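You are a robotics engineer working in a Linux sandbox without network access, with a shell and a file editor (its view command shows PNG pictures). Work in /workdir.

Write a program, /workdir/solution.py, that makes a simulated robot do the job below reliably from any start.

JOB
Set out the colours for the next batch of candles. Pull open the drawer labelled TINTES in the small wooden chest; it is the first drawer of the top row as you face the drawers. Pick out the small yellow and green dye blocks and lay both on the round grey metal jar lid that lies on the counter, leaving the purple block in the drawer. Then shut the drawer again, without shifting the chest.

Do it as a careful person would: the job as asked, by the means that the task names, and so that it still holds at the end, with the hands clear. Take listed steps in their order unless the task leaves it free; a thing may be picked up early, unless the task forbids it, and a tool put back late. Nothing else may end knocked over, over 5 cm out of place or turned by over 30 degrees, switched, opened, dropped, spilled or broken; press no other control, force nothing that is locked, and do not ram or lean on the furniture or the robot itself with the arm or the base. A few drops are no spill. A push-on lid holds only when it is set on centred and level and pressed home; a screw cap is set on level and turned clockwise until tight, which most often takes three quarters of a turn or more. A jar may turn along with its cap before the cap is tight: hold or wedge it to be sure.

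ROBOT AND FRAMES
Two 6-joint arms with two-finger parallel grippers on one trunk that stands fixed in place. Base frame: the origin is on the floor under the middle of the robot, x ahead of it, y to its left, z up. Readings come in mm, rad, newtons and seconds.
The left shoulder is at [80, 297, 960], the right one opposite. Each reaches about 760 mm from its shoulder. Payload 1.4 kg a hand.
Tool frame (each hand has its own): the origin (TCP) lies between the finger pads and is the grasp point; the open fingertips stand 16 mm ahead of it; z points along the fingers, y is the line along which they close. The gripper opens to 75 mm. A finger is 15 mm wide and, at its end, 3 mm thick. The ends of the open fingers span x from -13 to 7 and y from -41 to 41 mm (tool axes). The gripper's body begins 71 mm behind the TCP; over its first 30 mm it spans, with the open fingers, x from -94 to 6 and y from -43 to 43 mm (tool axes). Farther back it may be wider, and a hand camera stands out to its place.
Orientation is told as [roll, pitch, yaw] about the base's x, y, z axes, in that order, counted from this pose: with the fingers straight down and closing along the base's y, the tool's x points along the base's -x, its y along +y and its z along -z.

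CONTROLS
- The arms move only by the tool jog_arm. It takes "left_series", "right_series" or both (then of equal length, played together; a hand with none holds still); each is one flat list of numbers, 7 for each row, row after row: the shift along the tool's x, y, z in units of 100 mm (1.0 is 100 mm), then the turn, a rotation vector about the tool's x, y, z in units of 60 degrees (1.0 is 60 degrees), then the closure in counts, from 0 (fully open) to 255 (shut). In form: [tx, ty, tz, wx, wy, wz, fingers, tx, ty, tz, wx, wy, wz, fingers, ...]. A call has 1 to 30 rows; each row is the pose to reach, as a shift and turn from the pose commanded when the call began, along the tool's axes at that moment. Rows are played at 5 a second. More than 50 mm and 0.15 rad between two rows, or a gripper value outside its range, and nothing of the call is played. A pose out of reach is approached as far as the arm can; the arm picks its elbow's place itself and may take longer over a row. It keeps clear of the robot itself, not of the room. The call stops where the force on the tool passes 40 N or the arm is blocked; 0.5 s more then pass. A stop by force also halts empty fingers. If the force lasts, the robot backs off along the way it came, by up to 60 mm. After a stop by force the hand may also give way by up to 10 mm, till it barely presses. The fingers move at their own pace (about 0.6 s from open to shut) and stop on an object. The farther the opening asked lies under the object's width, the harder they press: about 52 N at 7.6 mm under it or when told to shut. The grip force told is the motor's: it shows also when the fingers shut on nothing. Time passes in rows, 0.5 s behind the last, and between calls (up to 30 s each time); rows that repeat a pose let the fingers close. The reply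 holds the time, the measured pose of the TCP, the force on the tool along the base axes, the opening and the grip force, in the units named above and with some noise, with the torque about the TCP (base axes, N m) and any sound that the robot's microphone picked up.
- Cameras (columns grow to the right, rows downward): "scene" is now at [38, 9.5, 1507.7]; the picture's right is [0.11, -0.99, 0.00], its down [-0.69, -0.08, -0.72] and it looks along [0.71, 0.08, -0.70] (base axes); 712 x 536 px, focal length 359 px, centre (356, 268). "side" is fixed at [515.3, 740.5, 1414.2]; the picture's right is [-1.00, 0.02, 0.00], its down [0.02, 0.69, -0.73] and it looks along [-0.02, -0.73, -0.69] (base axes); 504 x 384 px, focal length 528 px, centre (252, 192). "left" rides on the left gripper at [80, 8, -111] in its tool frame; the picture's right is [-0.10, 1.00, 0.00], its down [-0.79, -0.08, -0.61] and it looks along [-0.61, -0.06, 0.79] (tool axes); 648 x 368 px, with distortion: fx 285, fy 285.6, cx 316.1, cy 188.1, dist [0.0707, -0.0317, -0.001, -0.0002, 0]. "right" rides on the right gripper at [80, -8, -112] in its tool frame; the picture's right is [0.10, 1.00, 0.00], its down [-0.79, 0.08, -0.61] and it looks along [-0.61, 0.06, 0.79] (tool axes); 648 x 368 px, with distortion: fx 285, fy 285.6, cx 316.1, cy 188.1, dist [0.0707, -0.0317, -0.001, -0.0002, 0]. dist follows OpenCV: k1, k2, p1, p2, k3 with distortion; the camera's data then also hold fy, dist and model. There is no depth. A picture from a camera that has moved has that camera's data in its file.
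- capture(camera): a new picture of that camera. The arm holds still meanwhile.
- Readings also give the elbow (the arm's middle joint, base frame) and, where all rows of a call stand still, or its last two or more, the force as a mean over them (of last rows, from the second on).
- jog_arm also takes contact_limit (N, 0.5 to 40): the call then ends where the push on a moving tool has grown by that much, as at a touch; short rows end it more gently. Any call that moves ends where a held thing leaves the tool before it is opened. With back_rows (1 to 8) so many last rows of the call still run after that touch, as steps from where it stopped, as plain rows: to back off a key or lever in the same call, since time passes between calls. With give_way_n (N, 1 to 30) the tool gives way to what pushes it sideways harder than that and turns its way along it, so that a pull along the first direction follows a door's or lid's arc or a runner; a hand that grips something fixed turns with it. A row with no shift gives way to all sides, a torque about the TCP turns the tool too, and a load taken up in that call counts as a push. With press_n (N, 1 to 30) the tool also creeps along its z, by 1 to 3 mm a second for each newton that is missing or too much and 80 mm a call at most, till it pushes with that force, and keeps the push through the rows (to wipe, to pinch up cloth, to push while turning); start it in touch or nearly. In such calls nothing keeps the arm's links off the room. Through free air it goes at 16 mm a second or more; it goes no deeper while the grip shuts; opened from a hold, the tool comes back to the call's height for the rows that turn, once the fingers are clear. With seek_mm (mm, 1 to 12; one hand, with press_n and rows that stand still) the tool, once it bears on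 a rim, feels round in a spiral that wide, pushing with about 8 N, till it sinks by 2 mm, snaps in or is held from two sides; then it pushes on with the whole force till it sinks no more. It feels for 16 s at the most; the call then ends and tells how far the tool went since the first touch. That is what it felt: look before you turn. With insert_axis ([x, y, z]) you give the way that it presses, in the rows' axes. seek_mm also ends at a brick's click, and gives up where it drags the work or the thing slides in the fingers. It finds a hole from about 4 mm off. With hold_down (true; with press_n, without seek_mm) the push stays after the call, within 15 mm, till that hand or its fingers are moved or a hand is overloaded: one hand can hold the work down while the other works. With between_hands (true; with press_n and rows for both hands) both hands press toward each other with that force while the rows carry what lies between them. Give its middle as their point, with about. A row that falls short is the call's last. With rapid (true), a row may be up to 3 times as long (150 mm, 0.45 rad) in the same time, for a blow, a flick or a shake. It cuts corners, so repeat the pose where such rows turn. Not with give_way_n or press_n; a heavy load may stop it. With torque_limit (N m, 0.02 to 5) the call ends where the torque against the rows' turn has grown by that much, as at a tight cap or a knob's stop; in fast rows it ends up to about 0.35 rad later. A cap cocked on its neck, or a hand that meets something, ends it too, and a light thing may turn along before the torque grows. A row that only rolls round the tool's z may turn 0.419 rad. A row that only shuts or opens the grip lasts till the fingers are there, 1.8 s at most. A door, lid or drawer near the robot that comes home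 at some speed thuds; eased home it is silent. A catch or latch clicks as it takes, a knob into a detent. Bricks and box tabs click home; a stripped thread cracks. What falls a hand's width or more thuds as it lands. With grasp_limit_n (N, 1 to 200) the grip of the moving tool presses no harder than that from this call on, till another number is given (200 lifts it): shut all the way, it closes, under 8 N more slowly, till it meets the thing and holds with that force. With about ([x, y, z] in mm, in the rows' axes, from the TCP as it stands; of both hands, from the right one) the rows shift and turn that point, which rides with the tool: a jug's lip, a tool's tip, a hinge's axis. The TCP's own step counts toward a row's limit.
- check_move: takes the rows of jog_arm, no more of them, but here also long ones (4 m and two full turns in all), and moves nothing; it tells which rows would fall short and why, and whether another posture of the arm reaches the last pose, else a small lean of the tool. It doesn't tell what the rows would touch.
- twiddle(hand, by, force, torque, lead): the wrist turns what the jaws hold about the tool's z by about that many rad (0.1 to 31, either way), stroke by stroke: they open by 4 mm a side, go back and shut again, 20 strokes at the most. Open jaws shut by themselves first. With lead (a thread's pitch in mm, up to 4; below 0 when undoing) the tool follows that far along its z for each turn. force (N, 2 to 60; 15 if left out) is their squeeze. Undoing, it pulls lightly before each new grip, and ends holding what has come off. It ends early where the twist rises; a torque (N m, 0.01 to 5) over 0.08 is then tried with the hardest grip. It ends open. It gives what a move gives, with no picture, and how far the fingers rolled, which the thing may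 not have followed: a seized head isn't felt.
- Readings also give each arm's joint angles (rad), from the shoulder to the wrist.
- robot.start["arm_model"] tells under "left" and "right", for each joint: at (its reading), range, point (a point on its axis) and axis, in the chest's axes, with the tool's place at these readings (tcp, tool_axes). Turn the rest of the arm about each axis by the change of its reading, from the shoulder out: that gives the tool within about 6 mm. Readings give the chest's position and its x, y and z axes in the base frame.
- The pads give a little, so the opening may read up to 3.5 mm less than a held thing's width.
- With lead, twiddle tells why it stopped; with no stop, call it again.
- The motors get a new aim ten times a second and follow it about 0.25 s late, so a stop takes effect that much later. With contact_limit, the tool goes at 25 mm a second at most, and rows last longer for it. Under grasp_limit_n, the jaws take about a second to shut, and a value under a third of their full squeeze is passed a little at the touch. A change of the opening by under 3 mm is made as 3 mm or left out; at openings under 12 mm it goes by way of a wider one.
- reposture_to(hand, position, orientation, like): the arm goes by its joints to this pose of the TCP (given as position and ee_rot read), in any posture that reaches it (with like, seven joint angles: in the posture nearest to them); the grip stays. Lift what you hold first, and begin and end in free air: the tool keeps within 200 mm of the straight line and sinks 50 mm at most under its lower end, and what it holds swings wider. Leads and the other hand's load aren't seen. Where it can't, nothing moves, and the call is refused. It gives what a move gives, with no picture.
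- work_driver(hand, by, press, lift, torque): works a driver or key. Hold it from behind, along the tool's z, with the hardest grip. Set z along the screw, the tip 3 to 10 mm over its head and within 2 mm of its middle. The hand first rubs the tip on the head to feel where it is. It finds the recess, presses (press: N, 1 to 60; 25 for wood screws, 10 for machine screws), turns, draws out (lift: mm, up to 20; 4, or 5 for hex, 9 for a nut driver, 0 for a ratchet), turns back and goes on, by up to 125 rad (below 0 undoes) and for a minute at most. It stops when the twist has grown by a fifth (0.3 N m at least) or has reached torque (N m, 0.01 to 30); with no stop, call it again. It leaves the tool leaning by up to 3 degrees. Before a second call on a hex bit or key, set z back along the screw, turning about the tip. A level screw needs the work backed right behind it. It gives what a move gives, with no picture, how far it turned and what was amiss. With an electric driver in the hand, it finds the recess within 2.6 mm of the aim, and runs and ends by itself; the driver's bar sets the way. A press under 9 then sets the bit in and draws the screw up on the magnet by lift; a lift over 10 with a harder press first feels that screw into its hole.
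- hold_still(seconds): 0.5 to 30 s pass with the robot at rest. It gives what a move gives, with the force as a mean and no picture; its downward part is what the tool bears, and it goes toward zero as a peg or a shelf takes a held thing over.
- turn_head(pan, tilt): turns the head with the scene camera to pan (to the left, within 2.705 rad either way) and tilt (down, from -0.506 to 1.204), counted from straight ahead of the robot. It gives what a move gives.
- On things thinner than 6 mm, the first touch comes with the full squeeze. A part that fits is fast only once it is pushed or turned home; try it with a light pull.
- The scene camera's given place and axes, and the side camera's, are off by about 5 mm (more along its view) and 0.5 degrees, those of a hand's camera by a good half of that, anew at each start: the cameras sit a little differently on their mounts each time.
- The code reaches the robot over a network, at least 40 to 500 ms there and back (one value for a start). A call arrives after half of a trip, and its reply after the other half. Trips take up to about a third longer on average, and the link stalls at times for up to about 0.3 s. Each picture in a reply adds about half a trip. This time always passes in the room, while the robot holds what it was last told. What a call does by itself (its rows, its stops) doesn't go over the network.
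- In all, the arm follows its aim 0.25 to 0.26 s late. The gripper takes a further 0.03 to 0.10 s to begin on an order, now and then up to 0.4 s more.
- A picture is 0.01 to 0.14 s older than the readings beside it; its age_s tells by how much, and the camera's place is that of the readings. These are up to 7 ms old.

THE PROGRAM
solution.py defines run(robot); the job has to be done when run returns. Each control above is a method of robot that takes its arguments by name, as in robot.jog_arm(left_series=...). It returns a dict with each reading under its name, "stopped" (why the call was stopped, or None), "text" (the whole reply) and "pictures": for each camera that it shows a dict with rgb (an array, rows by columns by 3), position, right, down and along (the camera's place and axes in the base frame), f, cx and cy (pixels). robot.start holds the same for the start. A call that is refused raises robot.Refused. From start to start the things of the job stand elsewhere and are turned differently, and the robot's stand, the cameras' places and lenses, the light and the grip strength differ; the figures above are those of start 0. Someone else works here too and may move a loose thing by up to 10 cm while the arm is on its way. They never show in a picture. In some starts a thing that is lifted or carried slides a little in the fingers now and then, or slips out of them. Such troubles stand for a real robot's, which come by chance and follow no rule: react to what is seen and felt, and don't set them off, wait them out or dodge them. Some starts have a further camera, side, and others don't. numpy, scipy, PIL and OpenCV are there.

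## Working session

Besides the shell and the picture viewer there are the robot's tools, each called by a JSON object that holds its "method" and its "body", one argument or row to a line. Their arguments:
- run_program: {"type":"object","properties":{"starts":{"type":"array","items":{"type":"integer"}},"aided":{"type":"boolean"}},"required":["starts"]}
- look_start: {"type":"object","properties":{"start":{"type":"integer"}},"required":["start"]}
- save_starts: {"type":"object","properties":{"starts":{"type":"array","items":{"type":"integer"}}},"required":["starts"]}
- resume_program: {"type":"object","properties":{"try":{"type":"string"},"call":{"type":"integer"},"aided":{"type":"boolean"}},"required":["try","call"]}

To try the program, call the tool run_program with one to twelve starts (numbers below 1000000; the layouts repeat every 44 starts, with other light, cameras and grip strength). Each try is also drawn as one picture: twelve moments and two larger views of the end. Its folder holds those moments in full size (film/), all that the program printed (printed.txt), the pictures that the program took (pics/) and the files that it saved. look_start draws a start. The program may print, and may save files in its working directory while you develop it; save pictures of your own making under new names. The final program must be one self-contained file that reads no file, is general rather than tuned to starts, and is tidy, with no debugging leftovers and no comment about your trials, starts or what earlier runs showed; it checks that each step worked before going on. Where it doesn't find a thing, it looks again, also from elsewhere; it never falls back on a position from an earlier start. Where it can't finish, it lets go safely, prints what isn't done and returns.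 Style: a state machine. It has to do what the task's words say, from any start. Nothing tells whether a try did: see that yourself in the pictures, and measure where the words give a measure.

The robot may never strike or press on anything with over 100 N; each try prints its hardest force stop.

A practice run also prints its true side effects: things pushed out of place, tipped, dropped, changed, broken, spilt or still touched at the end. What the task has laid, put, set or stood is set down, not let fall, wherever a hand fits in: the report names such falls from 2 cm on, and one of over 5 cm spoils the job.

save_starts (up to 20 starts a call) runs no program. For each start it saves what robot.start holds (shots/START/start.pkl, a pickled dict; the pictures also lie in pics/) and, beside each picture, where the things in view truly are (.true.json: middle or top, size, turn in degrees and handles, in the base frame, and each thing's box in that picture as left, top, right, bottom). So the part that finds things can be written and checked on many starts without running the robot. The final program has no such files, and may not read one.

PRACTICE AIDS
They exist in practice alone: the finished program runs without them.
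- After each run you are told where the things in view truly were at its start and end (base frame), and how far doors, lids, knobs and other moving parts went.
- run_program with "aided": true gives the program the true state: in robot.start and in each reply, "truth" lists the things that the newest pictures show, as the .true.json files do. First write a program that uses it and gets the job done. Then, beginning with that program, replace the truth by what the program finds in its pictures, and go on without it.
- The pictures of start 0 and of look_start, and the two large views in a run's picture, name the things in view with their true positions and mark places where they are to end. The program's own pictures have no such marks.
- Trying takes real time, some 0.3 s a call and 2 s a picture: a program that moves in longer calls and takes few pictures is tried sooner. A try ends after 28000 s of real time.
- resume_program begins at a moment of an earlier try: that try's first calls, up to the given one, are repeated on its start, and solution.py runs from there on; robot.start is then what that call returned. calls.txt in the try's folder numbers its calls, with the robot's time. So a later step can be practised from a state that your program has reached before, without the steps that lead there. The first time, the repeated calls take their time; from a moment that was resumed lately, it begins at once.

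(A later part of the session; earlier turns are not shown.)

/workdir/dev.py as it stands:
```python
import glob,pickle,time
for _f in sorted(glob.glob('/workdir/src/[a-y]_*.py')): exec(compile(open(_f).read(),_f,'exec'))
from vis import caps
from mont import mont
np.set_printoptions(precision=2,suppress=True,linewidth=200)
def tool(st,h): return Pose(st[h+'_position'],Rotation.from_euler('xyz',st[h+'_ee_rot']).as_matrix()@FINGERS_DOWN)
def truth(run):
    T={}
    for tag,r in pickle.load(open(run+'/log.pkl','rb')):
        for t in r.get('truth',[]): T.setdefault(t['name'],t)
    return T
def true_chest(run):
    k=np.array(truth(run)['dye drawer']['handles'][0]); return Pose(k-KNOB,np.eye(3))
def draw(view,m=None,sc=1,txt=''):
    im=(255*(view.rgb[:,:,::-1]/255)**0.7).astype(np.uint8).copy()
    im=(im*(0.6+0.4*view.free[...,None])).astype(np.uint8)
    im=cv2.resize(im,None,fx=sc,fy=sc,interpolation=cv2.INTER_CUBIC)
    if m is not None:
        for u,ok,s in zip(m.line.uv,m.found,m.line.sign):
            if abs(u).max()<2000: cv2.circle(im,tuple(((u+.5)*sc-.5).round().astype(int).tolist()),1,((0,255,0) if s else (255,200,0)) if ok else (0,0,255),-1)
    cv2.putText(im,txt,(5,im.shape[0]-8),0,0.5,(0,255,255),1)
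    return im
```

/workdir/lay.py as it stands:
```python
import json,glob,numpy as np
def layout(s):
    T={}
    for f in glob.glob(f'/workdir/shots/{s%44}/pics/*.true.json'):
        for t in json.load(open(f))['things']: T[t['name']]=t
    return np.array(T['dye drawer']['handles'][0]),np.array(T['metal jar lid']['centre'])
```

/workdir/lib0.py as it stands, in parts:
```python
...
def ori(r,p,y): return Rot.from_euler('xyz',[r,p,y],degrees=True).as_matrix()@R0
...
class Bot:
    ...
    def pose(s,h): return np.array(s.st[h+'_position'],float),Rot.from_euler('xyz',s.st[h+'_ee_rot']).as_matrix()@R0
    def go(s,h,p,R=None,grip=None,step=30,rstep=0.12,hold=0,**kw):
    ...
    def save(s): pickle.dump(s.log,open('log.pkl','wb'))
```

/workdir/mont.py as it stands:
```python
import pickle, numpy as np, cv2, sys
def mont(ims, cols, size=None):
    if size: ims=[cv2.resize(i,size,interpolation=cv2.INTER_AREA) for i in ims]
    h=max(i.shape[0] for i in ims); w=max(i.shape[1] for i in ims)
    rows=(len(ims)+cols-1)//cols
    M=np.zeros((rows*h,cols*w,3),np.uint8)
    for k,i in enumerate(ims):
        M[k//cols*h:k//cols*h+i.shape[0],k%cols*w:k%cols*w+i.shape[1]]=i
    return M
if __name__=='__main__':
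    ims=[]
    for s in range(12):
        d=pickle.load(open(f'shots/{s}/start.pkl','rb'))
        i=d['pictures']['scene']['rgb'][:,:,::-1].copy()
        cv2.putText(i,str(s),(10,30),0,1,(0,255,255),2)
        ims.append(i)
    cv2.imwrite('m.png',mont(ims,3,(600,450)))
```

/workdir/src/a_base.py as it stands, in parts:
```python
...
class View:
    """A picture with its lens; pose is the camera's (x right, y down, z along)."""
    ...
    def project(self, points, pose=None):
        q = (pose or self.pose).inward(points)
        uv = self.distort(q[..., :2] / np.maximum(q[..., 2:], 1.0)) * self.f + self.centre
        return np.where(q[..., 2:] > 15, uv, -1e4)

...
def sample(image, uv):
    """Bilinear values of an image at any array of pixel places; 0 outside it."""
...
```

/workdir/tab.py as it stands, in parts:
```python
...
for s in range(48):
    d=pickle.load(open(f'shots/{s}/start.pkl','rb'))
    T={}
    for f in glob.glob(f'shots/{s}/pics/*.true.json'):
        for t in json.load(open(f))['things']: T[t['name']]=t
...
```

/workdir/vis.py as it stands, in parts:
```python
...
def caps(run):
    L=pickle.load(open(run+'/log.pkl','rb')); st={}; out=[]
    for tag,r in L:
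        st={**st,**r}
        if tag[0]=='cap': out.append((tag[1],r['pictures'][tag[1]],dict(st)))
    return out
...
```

View /workdir/runs/007_start23/film.png

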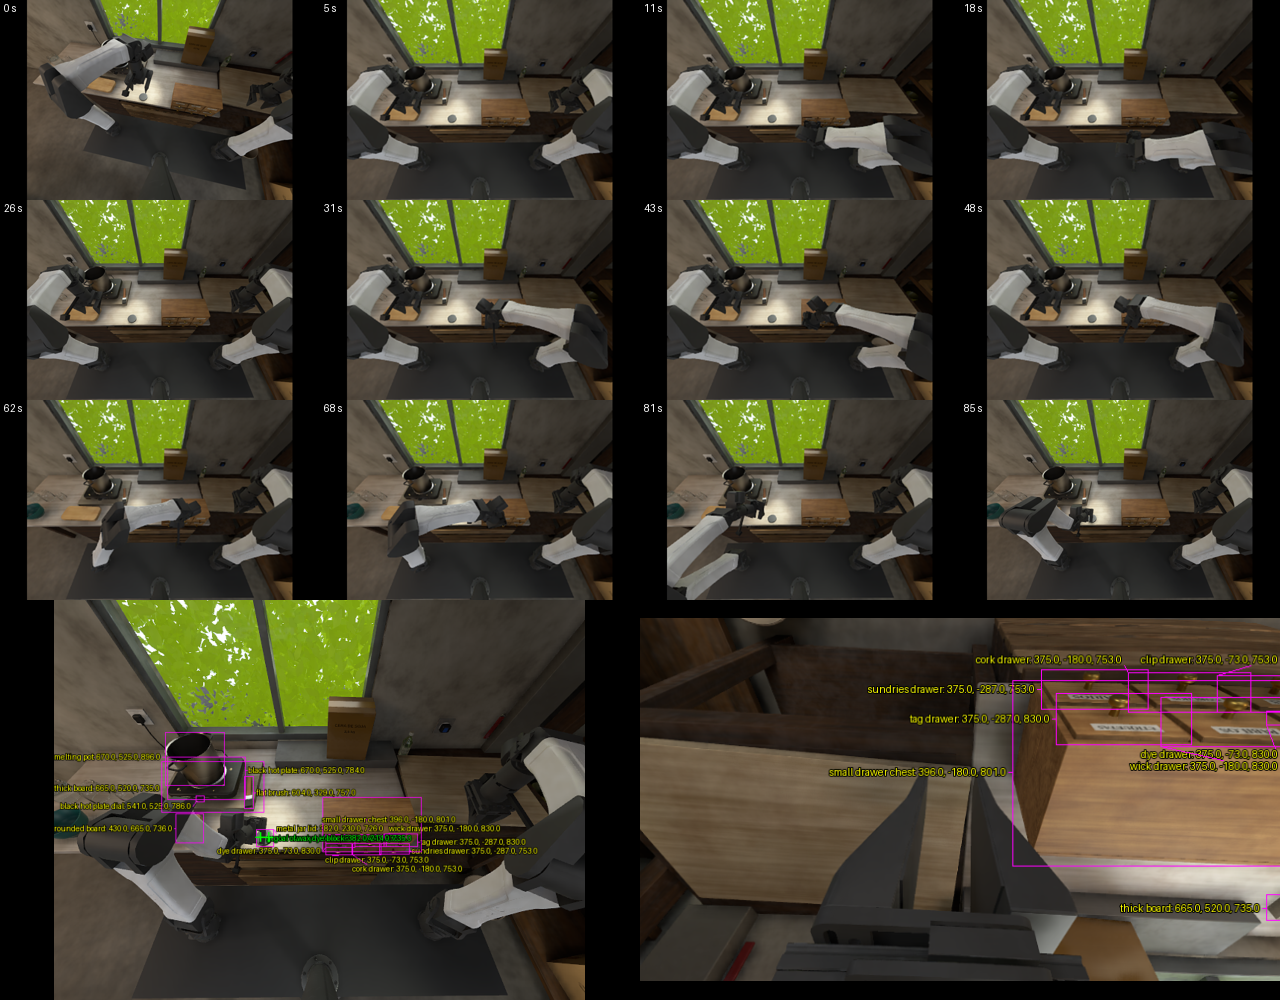

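```bash
cd /workdir && cat > e5.py <<'EOF'
import re,json
def run(robot):
    b=Bot(robot); out=[]
    park={'left':[300,380,1000],'right':[290,-440,1000]}
    def probe(h,poses):
        p0,Ra=b.cmd[h]; rows=[]
        for p,R in poses: rows+=list(Ra.T@(np.array(p)-p0)/100)+list(Rot.from_matrix(Ra.T@R).as_rotvec()/(np.pi/3))+[0]
        return robot.check_move(**{h+'_series':[float(x) for x in rows]})['text']
    try:
        for h in park: b.go(h,park[h],ori(0,0,0))
        for h,y,yaws in (('right',-73,(0,20,40,60,90,-30)),('left',-73,(0,-30,-60,-90)),('left',230,(0,-40))):
            for yaw in yaws:
                for pitch in (-10,-20,-30,-45,-60):
                    for z in ((828,) if yaw else (800,828,860,900,940)):
                        R=ori(0,pitch,yaw)
                        t=probe(h,[([360,y,1000],R),([360,y,z],R),([60,y,z],R)])
                        out.append((h,y,yaw,pitch,z,t))
        json.dump(out,open('probe.json','w'))
        h='right'; R=ori(0,-30,30); P=np.array([450,-100,980.])
        b.go(h,P,R)
        for d in np.r_[np.eye(3),-np.eye(3)]*30:
            b.go(h,P+d,R,step=5); b.go(h,P,R,step=5)
            for k in range(4):
                e=P-b.pose(h)[0]; eR=R@b.pose(h)[1].T
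                b.go(h,b.cmd[h][0]+e,eR@b.cmd[h][1]); print('  ERR',b.pose(h)[0]-P)
    finally: b.save()
EOF
cat src/a_base.py src/b_chest.py src/c_hand.py lib0.py e5.py > solution.py
```

```text
(no output)
```

{"method": "run_program", "body": {
  "starts": [23],
  "aided": true
}}

```text
start 23: the program ran to its end; ended at 62 s after 159 calls; force stops 0; side effects: none; picture: runs/008_start23/film.png
truly, at the start (base frame, mm): dye drawer middle [375.0, -73.0, 830.0], slid to 0.0 (shut 0.0, open 100.0); metal jar lid middle [382.0, 230.0, 726.0], turned 116.0 degrees; tag drawer middle [375.0, -287.0, 830.0], slid to 0.0 (shut 0.0, open 100.0); sundries drawer middle [375.0, -287.0, 753.0], slid to 0.0 (shut 0.0, open 100.0); wick drawer middle [375.0, -180.0, 830.0], slid to 0.0 (shut 0.0, open 100.0); small drawer chest middle [396.0, -180.0, 801.0], turned -90.0 degrees; cork drawer middle [375.0, -180.0, 753.0], slid to 0.0 (shut 0.0, open 100.0); clip drawer middle [375.0, -73.0, 753.0], slid to 0.0 (shut 0.0, open 100.0); long plywood board middle [645.0, -725.0, 729.0], turned -93.0 degrees; flat brush middle [604.0, 329.0, 757.0], turned -170.0 degrees
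truly, at the end (base frame, mm): dye drawer middle [375.0, -73.0, 830.0], slid to 0.0 (shut 0.0, open 100.0); metal jar lid middle [382.0, 230.0, 726.0], turned 116.0 degrees; wick drawer middle [375.0, -180.0, 830.0], slid to 0.0 (shut 0.0, open 100.0); small drawer chest middle [396.0, -180.0, 801.0], turned -90.0 degrees; clip drawer middle [375.0, -73.0, 753.0], slid to 0.0 (shut 0.0, open 100.0); tag drawer middle [375.0, -287.0, 830.0], slid to 0.0 (shut 0.0, open 100.0); cork drawer middle [375.0, -180.0, 753.0], slid to 0.0 (shut 0.0, open 100.0); sundries drawer middle [375.0, -287.0, 753.0], slid to 0.0 (shut 0.0, open 100.0); black hot plate dial middle [541.0, 525.0, 786.0], turned to 0.0 degrees (shut 0.0, open 180.0); flat brush middle [604.0, 329.0, 757.0], turned -170.0 degrees; rounded board middle [430.0, 665.0, 736.0], turned -93.0 degrees; melting pot middle [670.0, 525.0, 896.0], turned -105.0 degrees; wax carton middle [860.0, -145.0, 905.0], turned -94.0 degrees
truly, parts that move: dye drawer slides from 0 (shut) to 100 (open) mm: 0 at the start, 0 to 0 on the way, 0 at the end; tag drawer slides from 0 (shut) to 100 (open) mm: 0 at the start, 0 to 0 on the way, 0 at the end; sundries drawer slides from 0 (shut) to 100 (open) mm: 0 at the start, 0 to 0 on the way, 0 at the end; wick drawer slides from 0 (shut) to 100 (open) mm: 0 at the start, 0 to 0 on the way, 0 at the end; cork drawer slides from 0 (shut) to 100 (open) mm: 0 at the start, 0 to 0 on the way, 0 at the end; clip drawer slides from 0 (shut) to 100 (open) mm: 0 at the start, 0 to 0 on the way, 0 at the end; black hot plate dial turns from 0 (shut) to 180 (open) degrees: 0 at the start, 0 to 0 on the way, 0 at the end
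 [ 0.1 -0.4 -0.2] F [-5.0, -1.5, -2.0] gap 74.9 0.1 t 44.1 None []
right cmd [ 450.4 -100.8  978.1] [  0.2 -29.6  30.1] err [-0.4  0.7  3.4] [ 0.1 -0.9 -0.4] F [-3.2, -0.7, -0.5] gap 74.9 0.1 t 45.0 None []
  ERR [ 0.  -0.1  1.5]
right cmd [ 450.4 -100.7  976.6] [  0.5 -29.2  30.2] err [0.1 0.4 3.2] [ 0.3 -0.6 -0.3] F [-0.9, 1.2, 0.1] gap 74.9 0.0 t 45.8 None []
  ERR [ 0.5 -0.3 -0.2]
right cmd [ 449.9 -100.4  976.8] [  0.1 -29.4  30.2] err [-0.1 -0.4  2.7] [ 0.2 -0.2 -0.1] F [-4.0, -1.2, -1.3] gap 74.9 0.1 t 46.6 None []
  ERR [-0.2 -0.8 -0.5]
right cmd [450.1 -99.6 977.3] [ -0.1 -29.7  30.1] err [-0.4 -1.   2.3] [0.2 0.2 0.1] F [-0.7, -0.8, -1.0] gap 74.9 0.0 t 47.4 None []
  ERR [-0.3 -0.6 -0.4]
right cmd [ 450. -130.  980.] [  0. -30.  30.] err [ 1.5  1.7 -2.4] [-0.3  0.3 -0.1] F [4.2, 2.9, 1.6] gap 74.9 0.1 t 49.4 None []
right cmd [ 450. -100.  980.] [  0. -30.  30.] err [-1.6 -1.8  0.8] [ 0.3 -0.2  0.4] F [-5.0, -2.3, -2.6] gap 74.9 0.1 t 51.4 None []
right cmd [451.6 -98.2 979.2] [ -0.2 -29.7  29.7] err [-0.5 -1.4  1. ] [ 0.3 -0.3  0.6] F [-3.9, -2.1, -2.7] gap 74.9 0.0 t 52.2 None []
  ERR [1.1 0.4 0.2]
right cmd [450.5 -98.6 979. ] [ -0.2 -29.6  29.5] err [-0.9 -1.   1. ] [ 0.1 -0.1  0.1] F [1.6, 2.1, 0.1] gap 74.9 0.1 t 53.1 None []
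  ERR [-0.4  0.4  0. ]
right cmd [450.9 -99.  979. ] [ -0.1 -29.8  29.9] err [-1.4 -0.4  0.9] [-0.1 -0.  -0.1] F [-2.2, -1.1, -0.4] gap 74.9 0.1 t 53.9 None []
  ERR [-0.5  0.6 -0.1]
right cmd [451.4 -99.6 979.1] [  0.1 -30.   30. ] err [-1.6 -0.3  0.8] [-0.3  0.1 -0.3] F [-2.6, -0.4, -1.2] gap 74.9 0.1 t 54.7 None []
  ERR [-0.2  0.1 -0.1]
right cmd [ 450. -100.  950.] [  0. -30.  30.] err [-0.1  0.3  6.1] [-0.2 -0.2 -0.1] F [0.8, -0.9, 1.8] gap 74.9 0.1 t 56.5 None []
right cmd [ 450. -100.  980.] [  0. -30.  30.] err [-1.1 -0.9 -5.4] [-0.4  0.4 -0.2] F [0.2, 0.2, -2.5] gap 74.9 0.1 t 58.5 None []
right cmd [451.1 -99.1 985.4] [  0.2 -30.5  30.1] err [-0.2 -0.8 -4.7] [-0.4  0.2 -0. ] F [-1.3, -0.1, -1.5] gap 74.9 0.0 t 59.4 None []
  ERR [0.9 0.1 0.7]
right cmd [450.2 -99.2 984.7] [  0.3 -30.4  29.8] err [-0.1 -1.  -4.2] [-0.6  0.2  0. ] F [4.7, 2.8, 0.5] gap 74.9 0.2 t 60.3 None []
  ERR [ 0.1 -0.2  0.5]
right cmd [450.1 -99.  984.2] [  0.5 -30.4  29.8] err [-0.2 -0.8 -3.9] [-0.7  0.2  0. ] F [1.6, 0.6, -0.7] gap 74.9 0.0 t 61.1 None []
  ERR [-0.1  0.2  0.3]
right cmd [450.2 -99.2 983.9] [  0.6 -30.5  29.7] err [-0.5 -0.2 -3.8] [-0.8  0.2  0.2] F [3.6, 0.9, 1.5] gap 74.9 0.1 t 61.9 None []
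  ERR [-0.3  0.6  0.1]
```

```bash
cd /workdir && python - <<'EOF'
import json,re,pickle,numpy as np,kin
np.set_printoptions(precision=2,suppress=True,linewidth=200)
o=json.load(open('runs/008_start23/probe.json'))
print(o[3][5]); print(o[16][5])
for h,y,yaw,pitch,z,t in o:
    m=re.search(r"row (\d)[^:]*: ([^;]*); short by ([\d.]+) mm and ([\d.]+)",t)
    print(h[0],y,yaw,pitch,z,(m.group(1),m.group(2)[-22:],60+float(m.group(3)),m.group(4)) if m else t[:40])
L=pickle.load(open('runs/008_start23/log.pkl','rb')); kin.M=L[0][1]['arm_model']; prev={}
for tag,r in L[3:24]:
        if tag[0]=='go':
            h=tag[1]; q=np.array(r[h+'_joint angles'])[kin.IDX]; qc,e,_=kin.ik(h,tag[2],tag[3],q)
            if h in prev and h=='right': print(h[0],'dq',np.degrees(qc-prev[h]).round(1),'lag',np.degrees(qc-q),np.array(r[h+'_position'])-[450,-100,980])
            prev[h]=qc
EOF
```

```text
every row is in reach
right hand would fall short: row 3 (row 3: the arm would meet the robot's body; short by 264.0 mm and 0.0 rad; no clear posture reaches the last pose from here)
r -73 0 -10 800 ('3', " meet the robot's body", 179.0, '0.0')
r -73 0 -10 828 ('3', " meet the robot's body", 174.0, '0.0')
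r -73 0 -10 860 ('3', " meet the robot's body", 171.0, '0.0')
r -73 0 -10 900 every row is in reach
r -73 0 -10 940 every row is in reach
r -73 0 -20 800 ('3', " meet the robot's body", 189.0, '0.0')
r -73 0 -20 828 ('3', " meet the robot's body", 179.0, '0.0')
r -73 0 -20 860 ('3', " meet the robot's body", 170.0, '0.0')
r -73 0 -20 900 every row is in reach
r -73 0 -20 940 every row is in reach
r -73 0 -30 800 ('3', " meet the robot's body", 315.0, '0.0')
r -73 0 -30 828 ('3', " meet the robot's body", 185.0, '0.0')
r -73 0 -30 860 ('3', " meet the robot's body", 170.0, '0.0')
r -73 0 -30 900 ('3', " meet the robot's body", 68.0, '0.0')
r -73 0 -30 940 ('3', " meet the robot's body", 70.0, '0.0')
r -73 0 -45 800 ('3', " meet the robot's body", 324.0, '0.0')
r -73 0 -45 828 ('3', " meet the robot's body", 324.0, '0.0')
r -73 0 -45 860 ('3', " meet the robot's body", 170.0, '0.0')
r -73 0 -45 900 ('3', " meet the robot's body", 110.0, '0.0')
r -73 0 -45 940 ('3', " meet the robot's body", 110.0, '0.0')
r -73 0 -60 800 ('3', " meet the robot's body", 325.0, '0.0')
r -73 0 -60 828 ('3', " meet the robot's body", 325.0, '0.0')
r -73 0 -60 860 ('3', " meet the robot's body", 325.0, '0.0')
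r -73 0 -60 900 ('3', " meet the robot's body", 149.0, '0.0')
r -73 0 -60 940 ('3', " meet the robot's body", 149.0, '0.0')
r -73 20 -10 828 ('3', " meet the robot's body", 191.0, '0.0')
r -73 20 -20 828 ('3', " meet the robot's body", 196.0, '0.0')
r -73 20 -30 828 ('3', " meet the robot's body", 203.0, '0.0')
r -73 20 -45 828 ('3', " meet the robot's body", 314.0, '0.0')
r -73 20 -60 828 ('3', " meet the robot's body", 316.0, '0.0')
r -73 40 -10 828 ('3', " meet the robot's body", 204.0, '0.0')
r -73 40 -20 828 ('3', " meet the robot's body", 209.0, '0.0')
r -73 40 -30 828 ('3', " meet the robot's body", 217.0, '0.0')
r -73 40 -45 828 ('3', " meet the robot's body", 288.0, '0.0')
r -73 40 -60 828 ('3', " meet the robot's body", 290.0, '0.0')
r -73 60 -10 828 ('3', " meet the robot's body", 215.0, '0.0')
r -73 60 -20 828 ('3', " meet the robot's body", 218.0, '0.0')
r -73 60 -30 828 ('3', " meet the robot's body", 223.0, '0.0')
r -73 60 -45 828 ('3', " meet the robot's body", 242.0, '0.0')
r -73 60 -60 828 ('3', " meet the robot's body", 244.0, '0.0')
r -73 90 -10 828 ('3', " meet the robot's body", 214.0, '0.0')
r -73 90 -20 828 ('3', " meet the robot's body", 215.0, '0.0')
r -73 90 -30 828 ('3', " meet the robot's body", 216.0, '0.0')
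r -73 90 -45 828 ('3', " meet the robot's body", 220.0, '0.0')
r -73 90 -60 828 ('3', " meet the robot's body", 228.0, '0.0')
r -73 -30 -10 828 ('3', " meet the robot's body", 198.0, '0.0')
r -73 -30 -20 828 ('3', " meet the robot's body", 203.0, '0.0')
r -73 -30 -30 828 ('3', " meet the robot's body", 209.0, '0.0')
r -73 -30 -45 828 ('3', " meet the robot's body", 313.0, '0.0')
r -73 -30 -60 828 ('3', " meet the robot's body", 314.0, '0.0')
l -73 0 -10 800 ('1', '(1 is at the shoulder)', 128.0, '0.017')
l -73 0 -10 828 ('1', '(1 is at the shoulder)', 128.0, '0.017')
l -73 0 -10 860 ('1', '(1 is at the shoulder)', 128.0, '0.017')
l -73 0 -10 900 ('1', '(1 is at the shoulder)', 128.0, '0.017')
l -73 0 -10 940 ('1', '(1 is at the shoulder)', 128.0, '0.017')
l -73 0 -20 800 ('1', '(1 is at the shoulder)', 69.0, '0.0')
l -73 0 -20 828 ('1', '(1 is at the shoulder)', 69.0, '0.0')
l -73 0 -20 860 ('1', '(1 is at the shoulder)', 69.0, '0.0')
l -73 0 -20 900 ('1', '(1 is at the shoulder)', 69.0, '0.0')
l -73 0 -20 940 ('1', '(1 is at the shoulder)', 69.0, '0.0')
l -73 0 -30 800 ('3', " meet the robot's body", 315.0, '0.0')
l -73 0 -30 828 ('3', " meet the robot's body", 186.0, '0.0')
l -73 0 -30 860 ('3', " meet the robot's body", 166.0, '0.0')
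l -73 0 -30 900 every row is in reach
l -73 0 -30 940 every row is in reach
l -73 0 -45 800 ('3', " meet the robot's body", 324.0, '0.0')
l -73 0 -45 828 ('3', " meet the robot's body", 323.0, '0.0')
l -73 0 -45 860 ('3', " meet the robot's body", 165.0, '0.0')
l -73 0 -45 900 ('3', " meet the robot's body", 89.0, '0.0')
l -73 0 -45 940 ('3', " meet the robot's body", 89.0, '0.0')
l -73 0 -60 800 ('3', " meet the robot's body", 326.0, '0.0')
l -73 0 -60 828 ('3', " meet the robot's body", 325.0, '0.0')
l -73 0 -60 860 ('3', " meet the robot's body", 327.0, '0.0')
l -73 0 -60 900 ('3', " meet the robot's body", 125.0, '0.0')
l -73 0 -60 940 ('3', " meet the robot's body", 125.0, '0.0')
l -73 -30 -10 828 ('1', '(1 is at the shoulder)', 118.0, '0.07')
l -73 -30 -20 828 ('3', " meet the robot's body", 202.0, '0.0')
l -73 -30 -30 828 ('3', " meet the robot's body", 208.0, '0.0')
l -73 -30 -45 828 ('3', " meet the robot's body", 300.0, '0.0')
l -73 -30 -60 828 ('3', " meet the robot's body", 303.0, '0.0')
l -73 -60 -10 828 ('1', '(1 is at the shoulder)', 118.0, '0.14')
l -73 -60 -20 828 ('3', " meet the robot's body", 215.0, '0.0')
l -73 -60 -30 828 ('3', " meet the robot's body", 219.0, '0.0')
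l -73 -60 -45 828 ('3', " meet the robot's body", 242.0, '0.0')
l -73 -60 -60 828 ('3', " meet the robot's body", 244.0, '0.0')
l -73 -90 -10 828 ('1', '(1 is at the shoulder)', 123.0, '0.209')
l -73 -90 -20 828 ('3', " meet the robot's body", 215.0, '0.0')
l -73 -90 -30 828 ('3', " meet the robot's body", 216.0, '0.0')
l -73 -90 -45 828 ('3', " meet the robot's body", 221.0, '0.0')
l -73 -90 -60 828 ('3', " meet the robot's body", 228.0, '0.0')
l 230 0 -10 800 ('3', " meet the robot's body", 206.0, '0.0')
l 230 0 -10 828 ('3', " meet the robot's body", 216.0, '0.0')
l 230 0 -10 860 ('3', " meet the robot's body", 223.0, '0.0')
l 230 0 -10 900 ('3', " meet the robot's body", 144.0, '0.0')
l 230 0 -10 940 ('3', " meet the robot's body", 136.0, '0.0')
l 230 0 -20 800 ('3', " meet the robot's body", 239.0, '0.0')
l 230 0 -20 828 ('3', " meet the robot's body", 215.0, '0.0')
l 230 0 -20 860 ('3', " meet the robot's body", 238.0, '0.0')
l 230 0 -20 900 ('3', " meet the robot's body", 224.0, '0.0')
l 230 0 -20 940 ('3', " meet the robot's body", 139.0, '0.0')
l 230 0 -30 800 ('3', " meet the robot's body", 315.0, '0.0')
l 230 0 -30 828 ('3', " meet the robot's body", 249.0, '0.0')
l 230 0 -30 860 ('3', " meet the robot's body", 235.0, '0.0')
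l 230 0 -30 900 ('3', " meet the robot's body", 256.0, '0.0')
l 230 0 -30 940 ('3', " meet the robot's body", 145.0, '0.0')
l 230 0 -45 800 ('3', " meet the robot's body", 324.0, '0.0')
l 230 0 -45 828 ('3', " meet the robot's body", 324.0, '0.0')
l 230 0 -45 860 ('3', " meet the robot's body", 262.0, '0.0')
l 230 0 -45 900 ('3', " meet the robot's body", 256.0, '0.0')
l 230 0 -45 940 ('3', " meet the robot's body", 269.0, '0.0')
l 230 0 -60 800 ('3', '(1 is at the shoulder)', 332.0, '0.0')
l 230 0 -60 828 ('3', '(1 is at the shoulder)', 326.0, '0.0')
l 230 0 -60 860 ('3', " meet the robot's body", 326.0, '0.0')
l 230 0 -60 900 ('3', " meet the robot's body", 261.0, '0.0')
l 230 0 -60 940 ('3', " meet the robot's body", 265.0, '0.0')
l 230 -40 -10 828 ('3', " meet the robot's body", 210.0, '0.0')
l 230 -40 -20 828 ('3', " meet the robot's body", 214.0, '0.0')
l 230 -40 -30 828 ('3', " meet the robot's body", 219.0, '0.0')
l 230 -40 -45 828 ('3', " meet the robot's body", 286.0, '0.0')
l 230 -40 -60 828 ('3', '(1 is at the shoulder)', 305.0, '0.0')
r dq [-1.8  6.4 -8.9  2.5 -0.9 -1.6] lag [-0.11  0.76 -0.81  0.6  -0.22 -0.33] [28.9  0.   1.9]
r dq [ 1.8 -6.4  8.9 -2.5  0.9  1.6] lag [ 0.13 -0.86  0.72 -0.56  0.53  0.24] [ 0.8  0.7 -2.9]
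r dq [ 0.1 -0.9  0.7 -0.5  0.5  0.2] lag [ 0.14 -0.81  0.74 -0.69  0.6   0.26] [-0.5  0.2  0.6]
r dq [-0.   0.1  0.  -0.1  0.2  0.1] lag [-0.14 -0.6   0.46 -0.49  0.07  0.21] [-0.6 -0.1 -0.4]
r dq [-0.2  0.2 -0.3  0.2 -0.6 -0. ] lag [-0.16 -0.53  0.17 -0.33 -0.24  0.17] [-0.1 -0.8 -0.5]
r dq [-0.   0.1 -0.3  0.2 -0.3  0. ] lag [-0.3  -0.39 -0.13 -0.07 -0.64  0.18] [-0.7  0.4 -0.4]
r dq [ 3.9  3.8 -4.6  1.4  2.1  3. ] lag [ 0.11  0.7  -0.78  0.72  0.29  0.35] [-0.7 29.3  1.7]
r dq [-3.8 -3.3  4.5 -1.2 -1.9 -3.3] lag [-0.16 -0.63  0.2   0.07 -0.39 -0.22] [ 1.   0.7 -3.8]
r dq [-0.2 -0.7  0.2  0.  -0.4 -0.3] lag [-0.14 -0.82  0.44  0.07 -0.42 -0.12] [1.1 0.2 0.4]
r dq [ 0.  -0.2  0.3 -0.  -0.1  0.1] lag [-0.13 -0.82  0.55  0.03 -0.49 -0.16] [-0.1  0.2  0.6]
r dq [-0.1  0.1  0.   0.  -0.1  0. ] lag [-0.2  -0.74  0.45  0.04 -0.59 -0.15] [-0.1  0.   0.4]
r dq [-0.   0.1 -0.1  0.1 -0.1  0. ] lag [-0.13 -0.64  0.5  -0.03 -0.46 -0.12] [-0.3 -0.2  0.3]
r dq [ 0.3  1.1 -7.9  7.   0.7  0.2] lag [-0.04  0.37 -1.29  1.14  0.01  0.07] [-0.8  0.6 27.2]
r dq [ 0.  -0.4  7.4 -7.  -0.   0. ] lag [-0.04  0.06 -0.2   0.07  0.01  0.07] [-0.6  0.3 -0.6]
r dq [-0.1  0.1 -0.3  0.2  0.   0. ] lag [-0.05  0.17 -0.49  0.27  0.02  0.08] [-0.3 -0.2 -0.6]
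r dq [ 0.   0.1 -0.3  0.2  0.   0.1] lag [-0.04  0.27 -0.77  0.47  0.07  0.16] [-0.1 -0.6 -0.4]
r dq [ 0.1  0.1 -0.2  0.2  0.   0.1] lag [ 0.04  0.26 -0.78  0.28  0.12  0.24] [-0.7 -0.6  0. ]
r dq [ 0.   0.   0.  -0.3  0.   0.1] lag [ 0.07  0.28 -0.62  0.01  0.14  0.29] [-0.7 -0.6  0. ]
r dq [ 2.1 -6.3  8.4 -2.   0.9  1.6] lag [ 0.13 -0.69  0.8  -0.79  0.38  0.3 ] [-29.6   0.1  -1.5]
r dq [-2.1  6.  -7.6  1.7 -1.1 -1.8] lag [-0.27  0.34 -0.25  0.24 -0.39 -0.33] [-0.4  0.8  1.9]
```

```bash
cd /workdir && cat > t3.py <<'EOF'
from dev import *
ims=[]
for s,ks in ((5,(9,10,21,7)),(7,(13,14,19,7)),(84,(9,10,22,7)),(28,(9,10,21,7))):
    run='runs/007_start%d'%s; C=caps(run); kn=np.array(truth(run)['dye drawer']['handles'][0])
    for k in ks:
        c,p,st=C[k]; v=View(p); u=v.project(kn+[18-95+52,0,-14]).astype(int); r=60 if c!='scene' else 30
        im=cv2.getRectSubPix(v.rgb,(2*r,2*r),(float(u[0]),float(u[1])))
        ims.append(cv2.resize((255*np.clip(im[:,:,::-1]/160.,0,1)**0.8).astype(np.uint8),(400,400),interpolation=cv2.INTER_CUBIC))
cv2.imwrite('m.png',mont(ims,4))
import json
S=set()
for f in glob.glob('shots/*/pics/*.true.json'):
    for t in json.load(open(f))['things']:
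        if 'size' in t and ('lid' in t['name'] or 'chest' in t['name'] or 'wax' in t['name']): S.add((t['name'],tuple(t['size']),t['centre'][2]))
print(S)
EOF
python t3.py
```

```text
{('small drawer chest', (330.0, 150.0, 162.0), 801.0), ('metal jar lid', (74.0, 72.0, 12.0), 726.0)}
```

View /workdir/m.png

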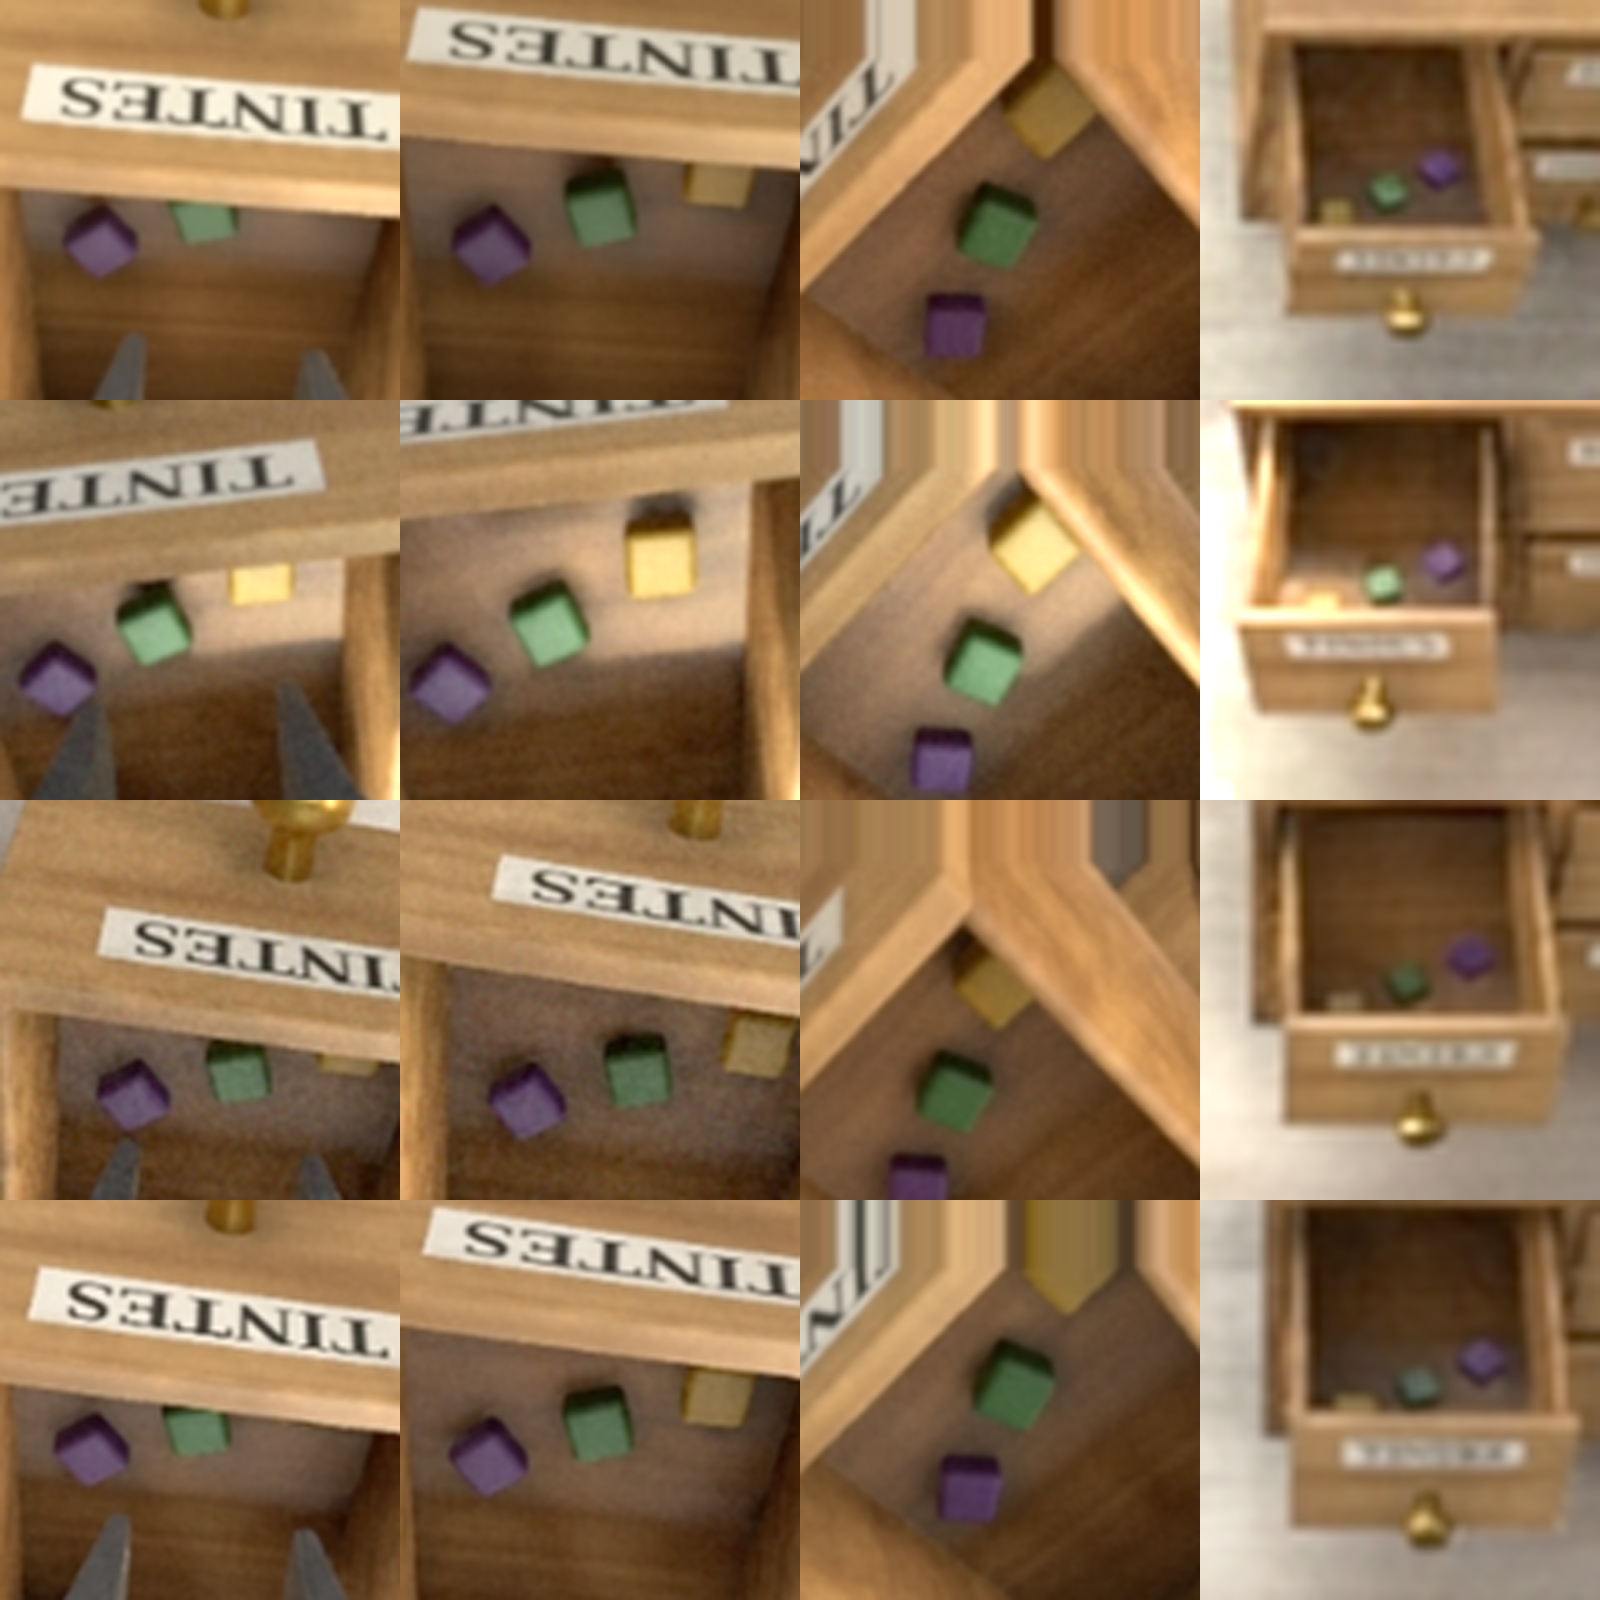

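```bash
cd /workdir && cat > t4.py <<'EOF'
from dev import *
from lay import layout
import json
ims=[]; seen=set()
for s in range(44):
    k,l=layout(s); key=(tuple(k),tuple(l))
    T={}
    for f in glob.glob(f'shots/{s}/pics/*.true.json'):
        for t in json.load(open(f))['things']: T[t['name']]=t
    b=T.get('flat brush',{}).get('centre'); 
    print(s,k[:2].astype(int),l[:2].astype(int),(l-k)[:2].astype(int),'brush',b and (np.array(b)-l)[:2].astype(int),'dup' if key in seen else '',end=' | ' if s%2==0 else '\n'); seen.add(key)
    v=View(pickle.load(open(f'shots/{s}/start.pkl','rb'))['pictures']['scene'])
    x,y=np.meshgrid(np.arange(900,200,-3.),np.arange(550,-200,-3.),indexing='ij')
    im=sample(v.rgb,v.project(np.dstack([x,y,0*x+726])))[:,:,::-1].astype(np.uint8).copy()
    cv2.putText(im,str(s),(3,15),0,0.5,(0,255,255),1); ims.append(im)
cv2.imwrite('m.png',mont(ims,8))
print(json.dumps([T[k] for k in T if k in('thick board','black hot plate','flat brush','melting pot','wax carton')]))
EOF
python t4.py
```

```text
0 [527 111] [718 278] [191 167] brush [-64 102]  | 1 [577 -24] [556 206] [-21 230] brush None 
2 [470 -73] [545  72] [ 75 145] brush [109 257]  | 3 [545 -73] [567 184] [ 22 257] brush [ 37 146] 
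4 [ 492 -123] [564  87] [ 72 210] brush [ 90 192]  | 5 [ 459 -123] [481 165] [ 22 288] brush [173 114] 
6 [ 358 -123] [464 151] [106 274] brush [190 128]  | 7 [527  70] [722 194] [195 124] brush [-68 135] 
8 [ 378 -123] [402  68] [ 24 191] brush [202 211]  | 9 [352 -73] [459  83] [107 156] brush None 
10 [ 394 -123] [605 101] [211 224] brush None  | 11 [ 559 -123] [704 173] [145 296] brush [-100  106] 
12 [478 -73] [457  93] [-21 166] brush None  | 13 [527  80] [704 281] [177 201] brush [-50  98] 
14 [493 -73] [525  48] [ 32 121] brush [129 281]  | 15 [446 -73] [589 120] [143 193] brush [ 65 209] 
16 [382 -73] [457 102] [ 75 175] brush [147 227]  | 17 [659 -73] [620  90] [-39 163] brush None 
18 [489 -73] [658 134] [169 207] brush None  | 19 [527  45] [584 206] [ 57 161] brush [ 70 123] 
20 [ 406 -123] [461 128] [ 55 251] brush [193 151]  | 21 [ 527 -180] [637  -8] [110 172] brush None 
22 [409 -73] [476  62] [ 67 135] brush [178 267]  | 23 [303 -73] [382 230] [ 79 303] brush [222  99] 
24 [527  41] [703 167] [176 126] brush None  | 25 [ 431 -123] [415  19] [-16 142] brush [239 260] 
26 [527  52] [647 277] [120 225] brush [  7 103]  | 27 [570 -73] [692 197] [122 270] brush None 
28 [527 -58] [490 151] [-37 209] brush None  | 29 [602 -23] [677 215] [ 75 238] brush [-23 164] 
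30 [611 -23] [573 153] [-38 176] brush [ 81 226]  | 31 [628 -73] [631 196] [  3 269] brush [ 23 133] 
32 [391 -73] [484 143] [ 93 216] brush None  | 33 [478 -73] [524 135] [ 46 208] brush [130 194] 
34 [ 398 -123] [623  24] [225 147] brush None  | 35 [477  19] [436 220] [-41 201] brush [168 159] 
36 [527 129] [646 251] [119 122] brush [  8 128]  | 37 [338 -73] [537  87] [199 160] brush [ 67 242] 
38 [477  -2] [492 186] [ 15 188] brush [112 143]  | 39 [489 -73] [591 183] [102 256] brush None 
40 [497 -73] [623  91] [126 164] brush [ 31 238]  | 41 [557 -23] [711 178] [154 201] brush [-57 201] 
42 [577 -65] [714 142] [137 207] brush [-10 137]  | 43 [597 -73] [670  71] [ 73 144] brush None 
[]
```

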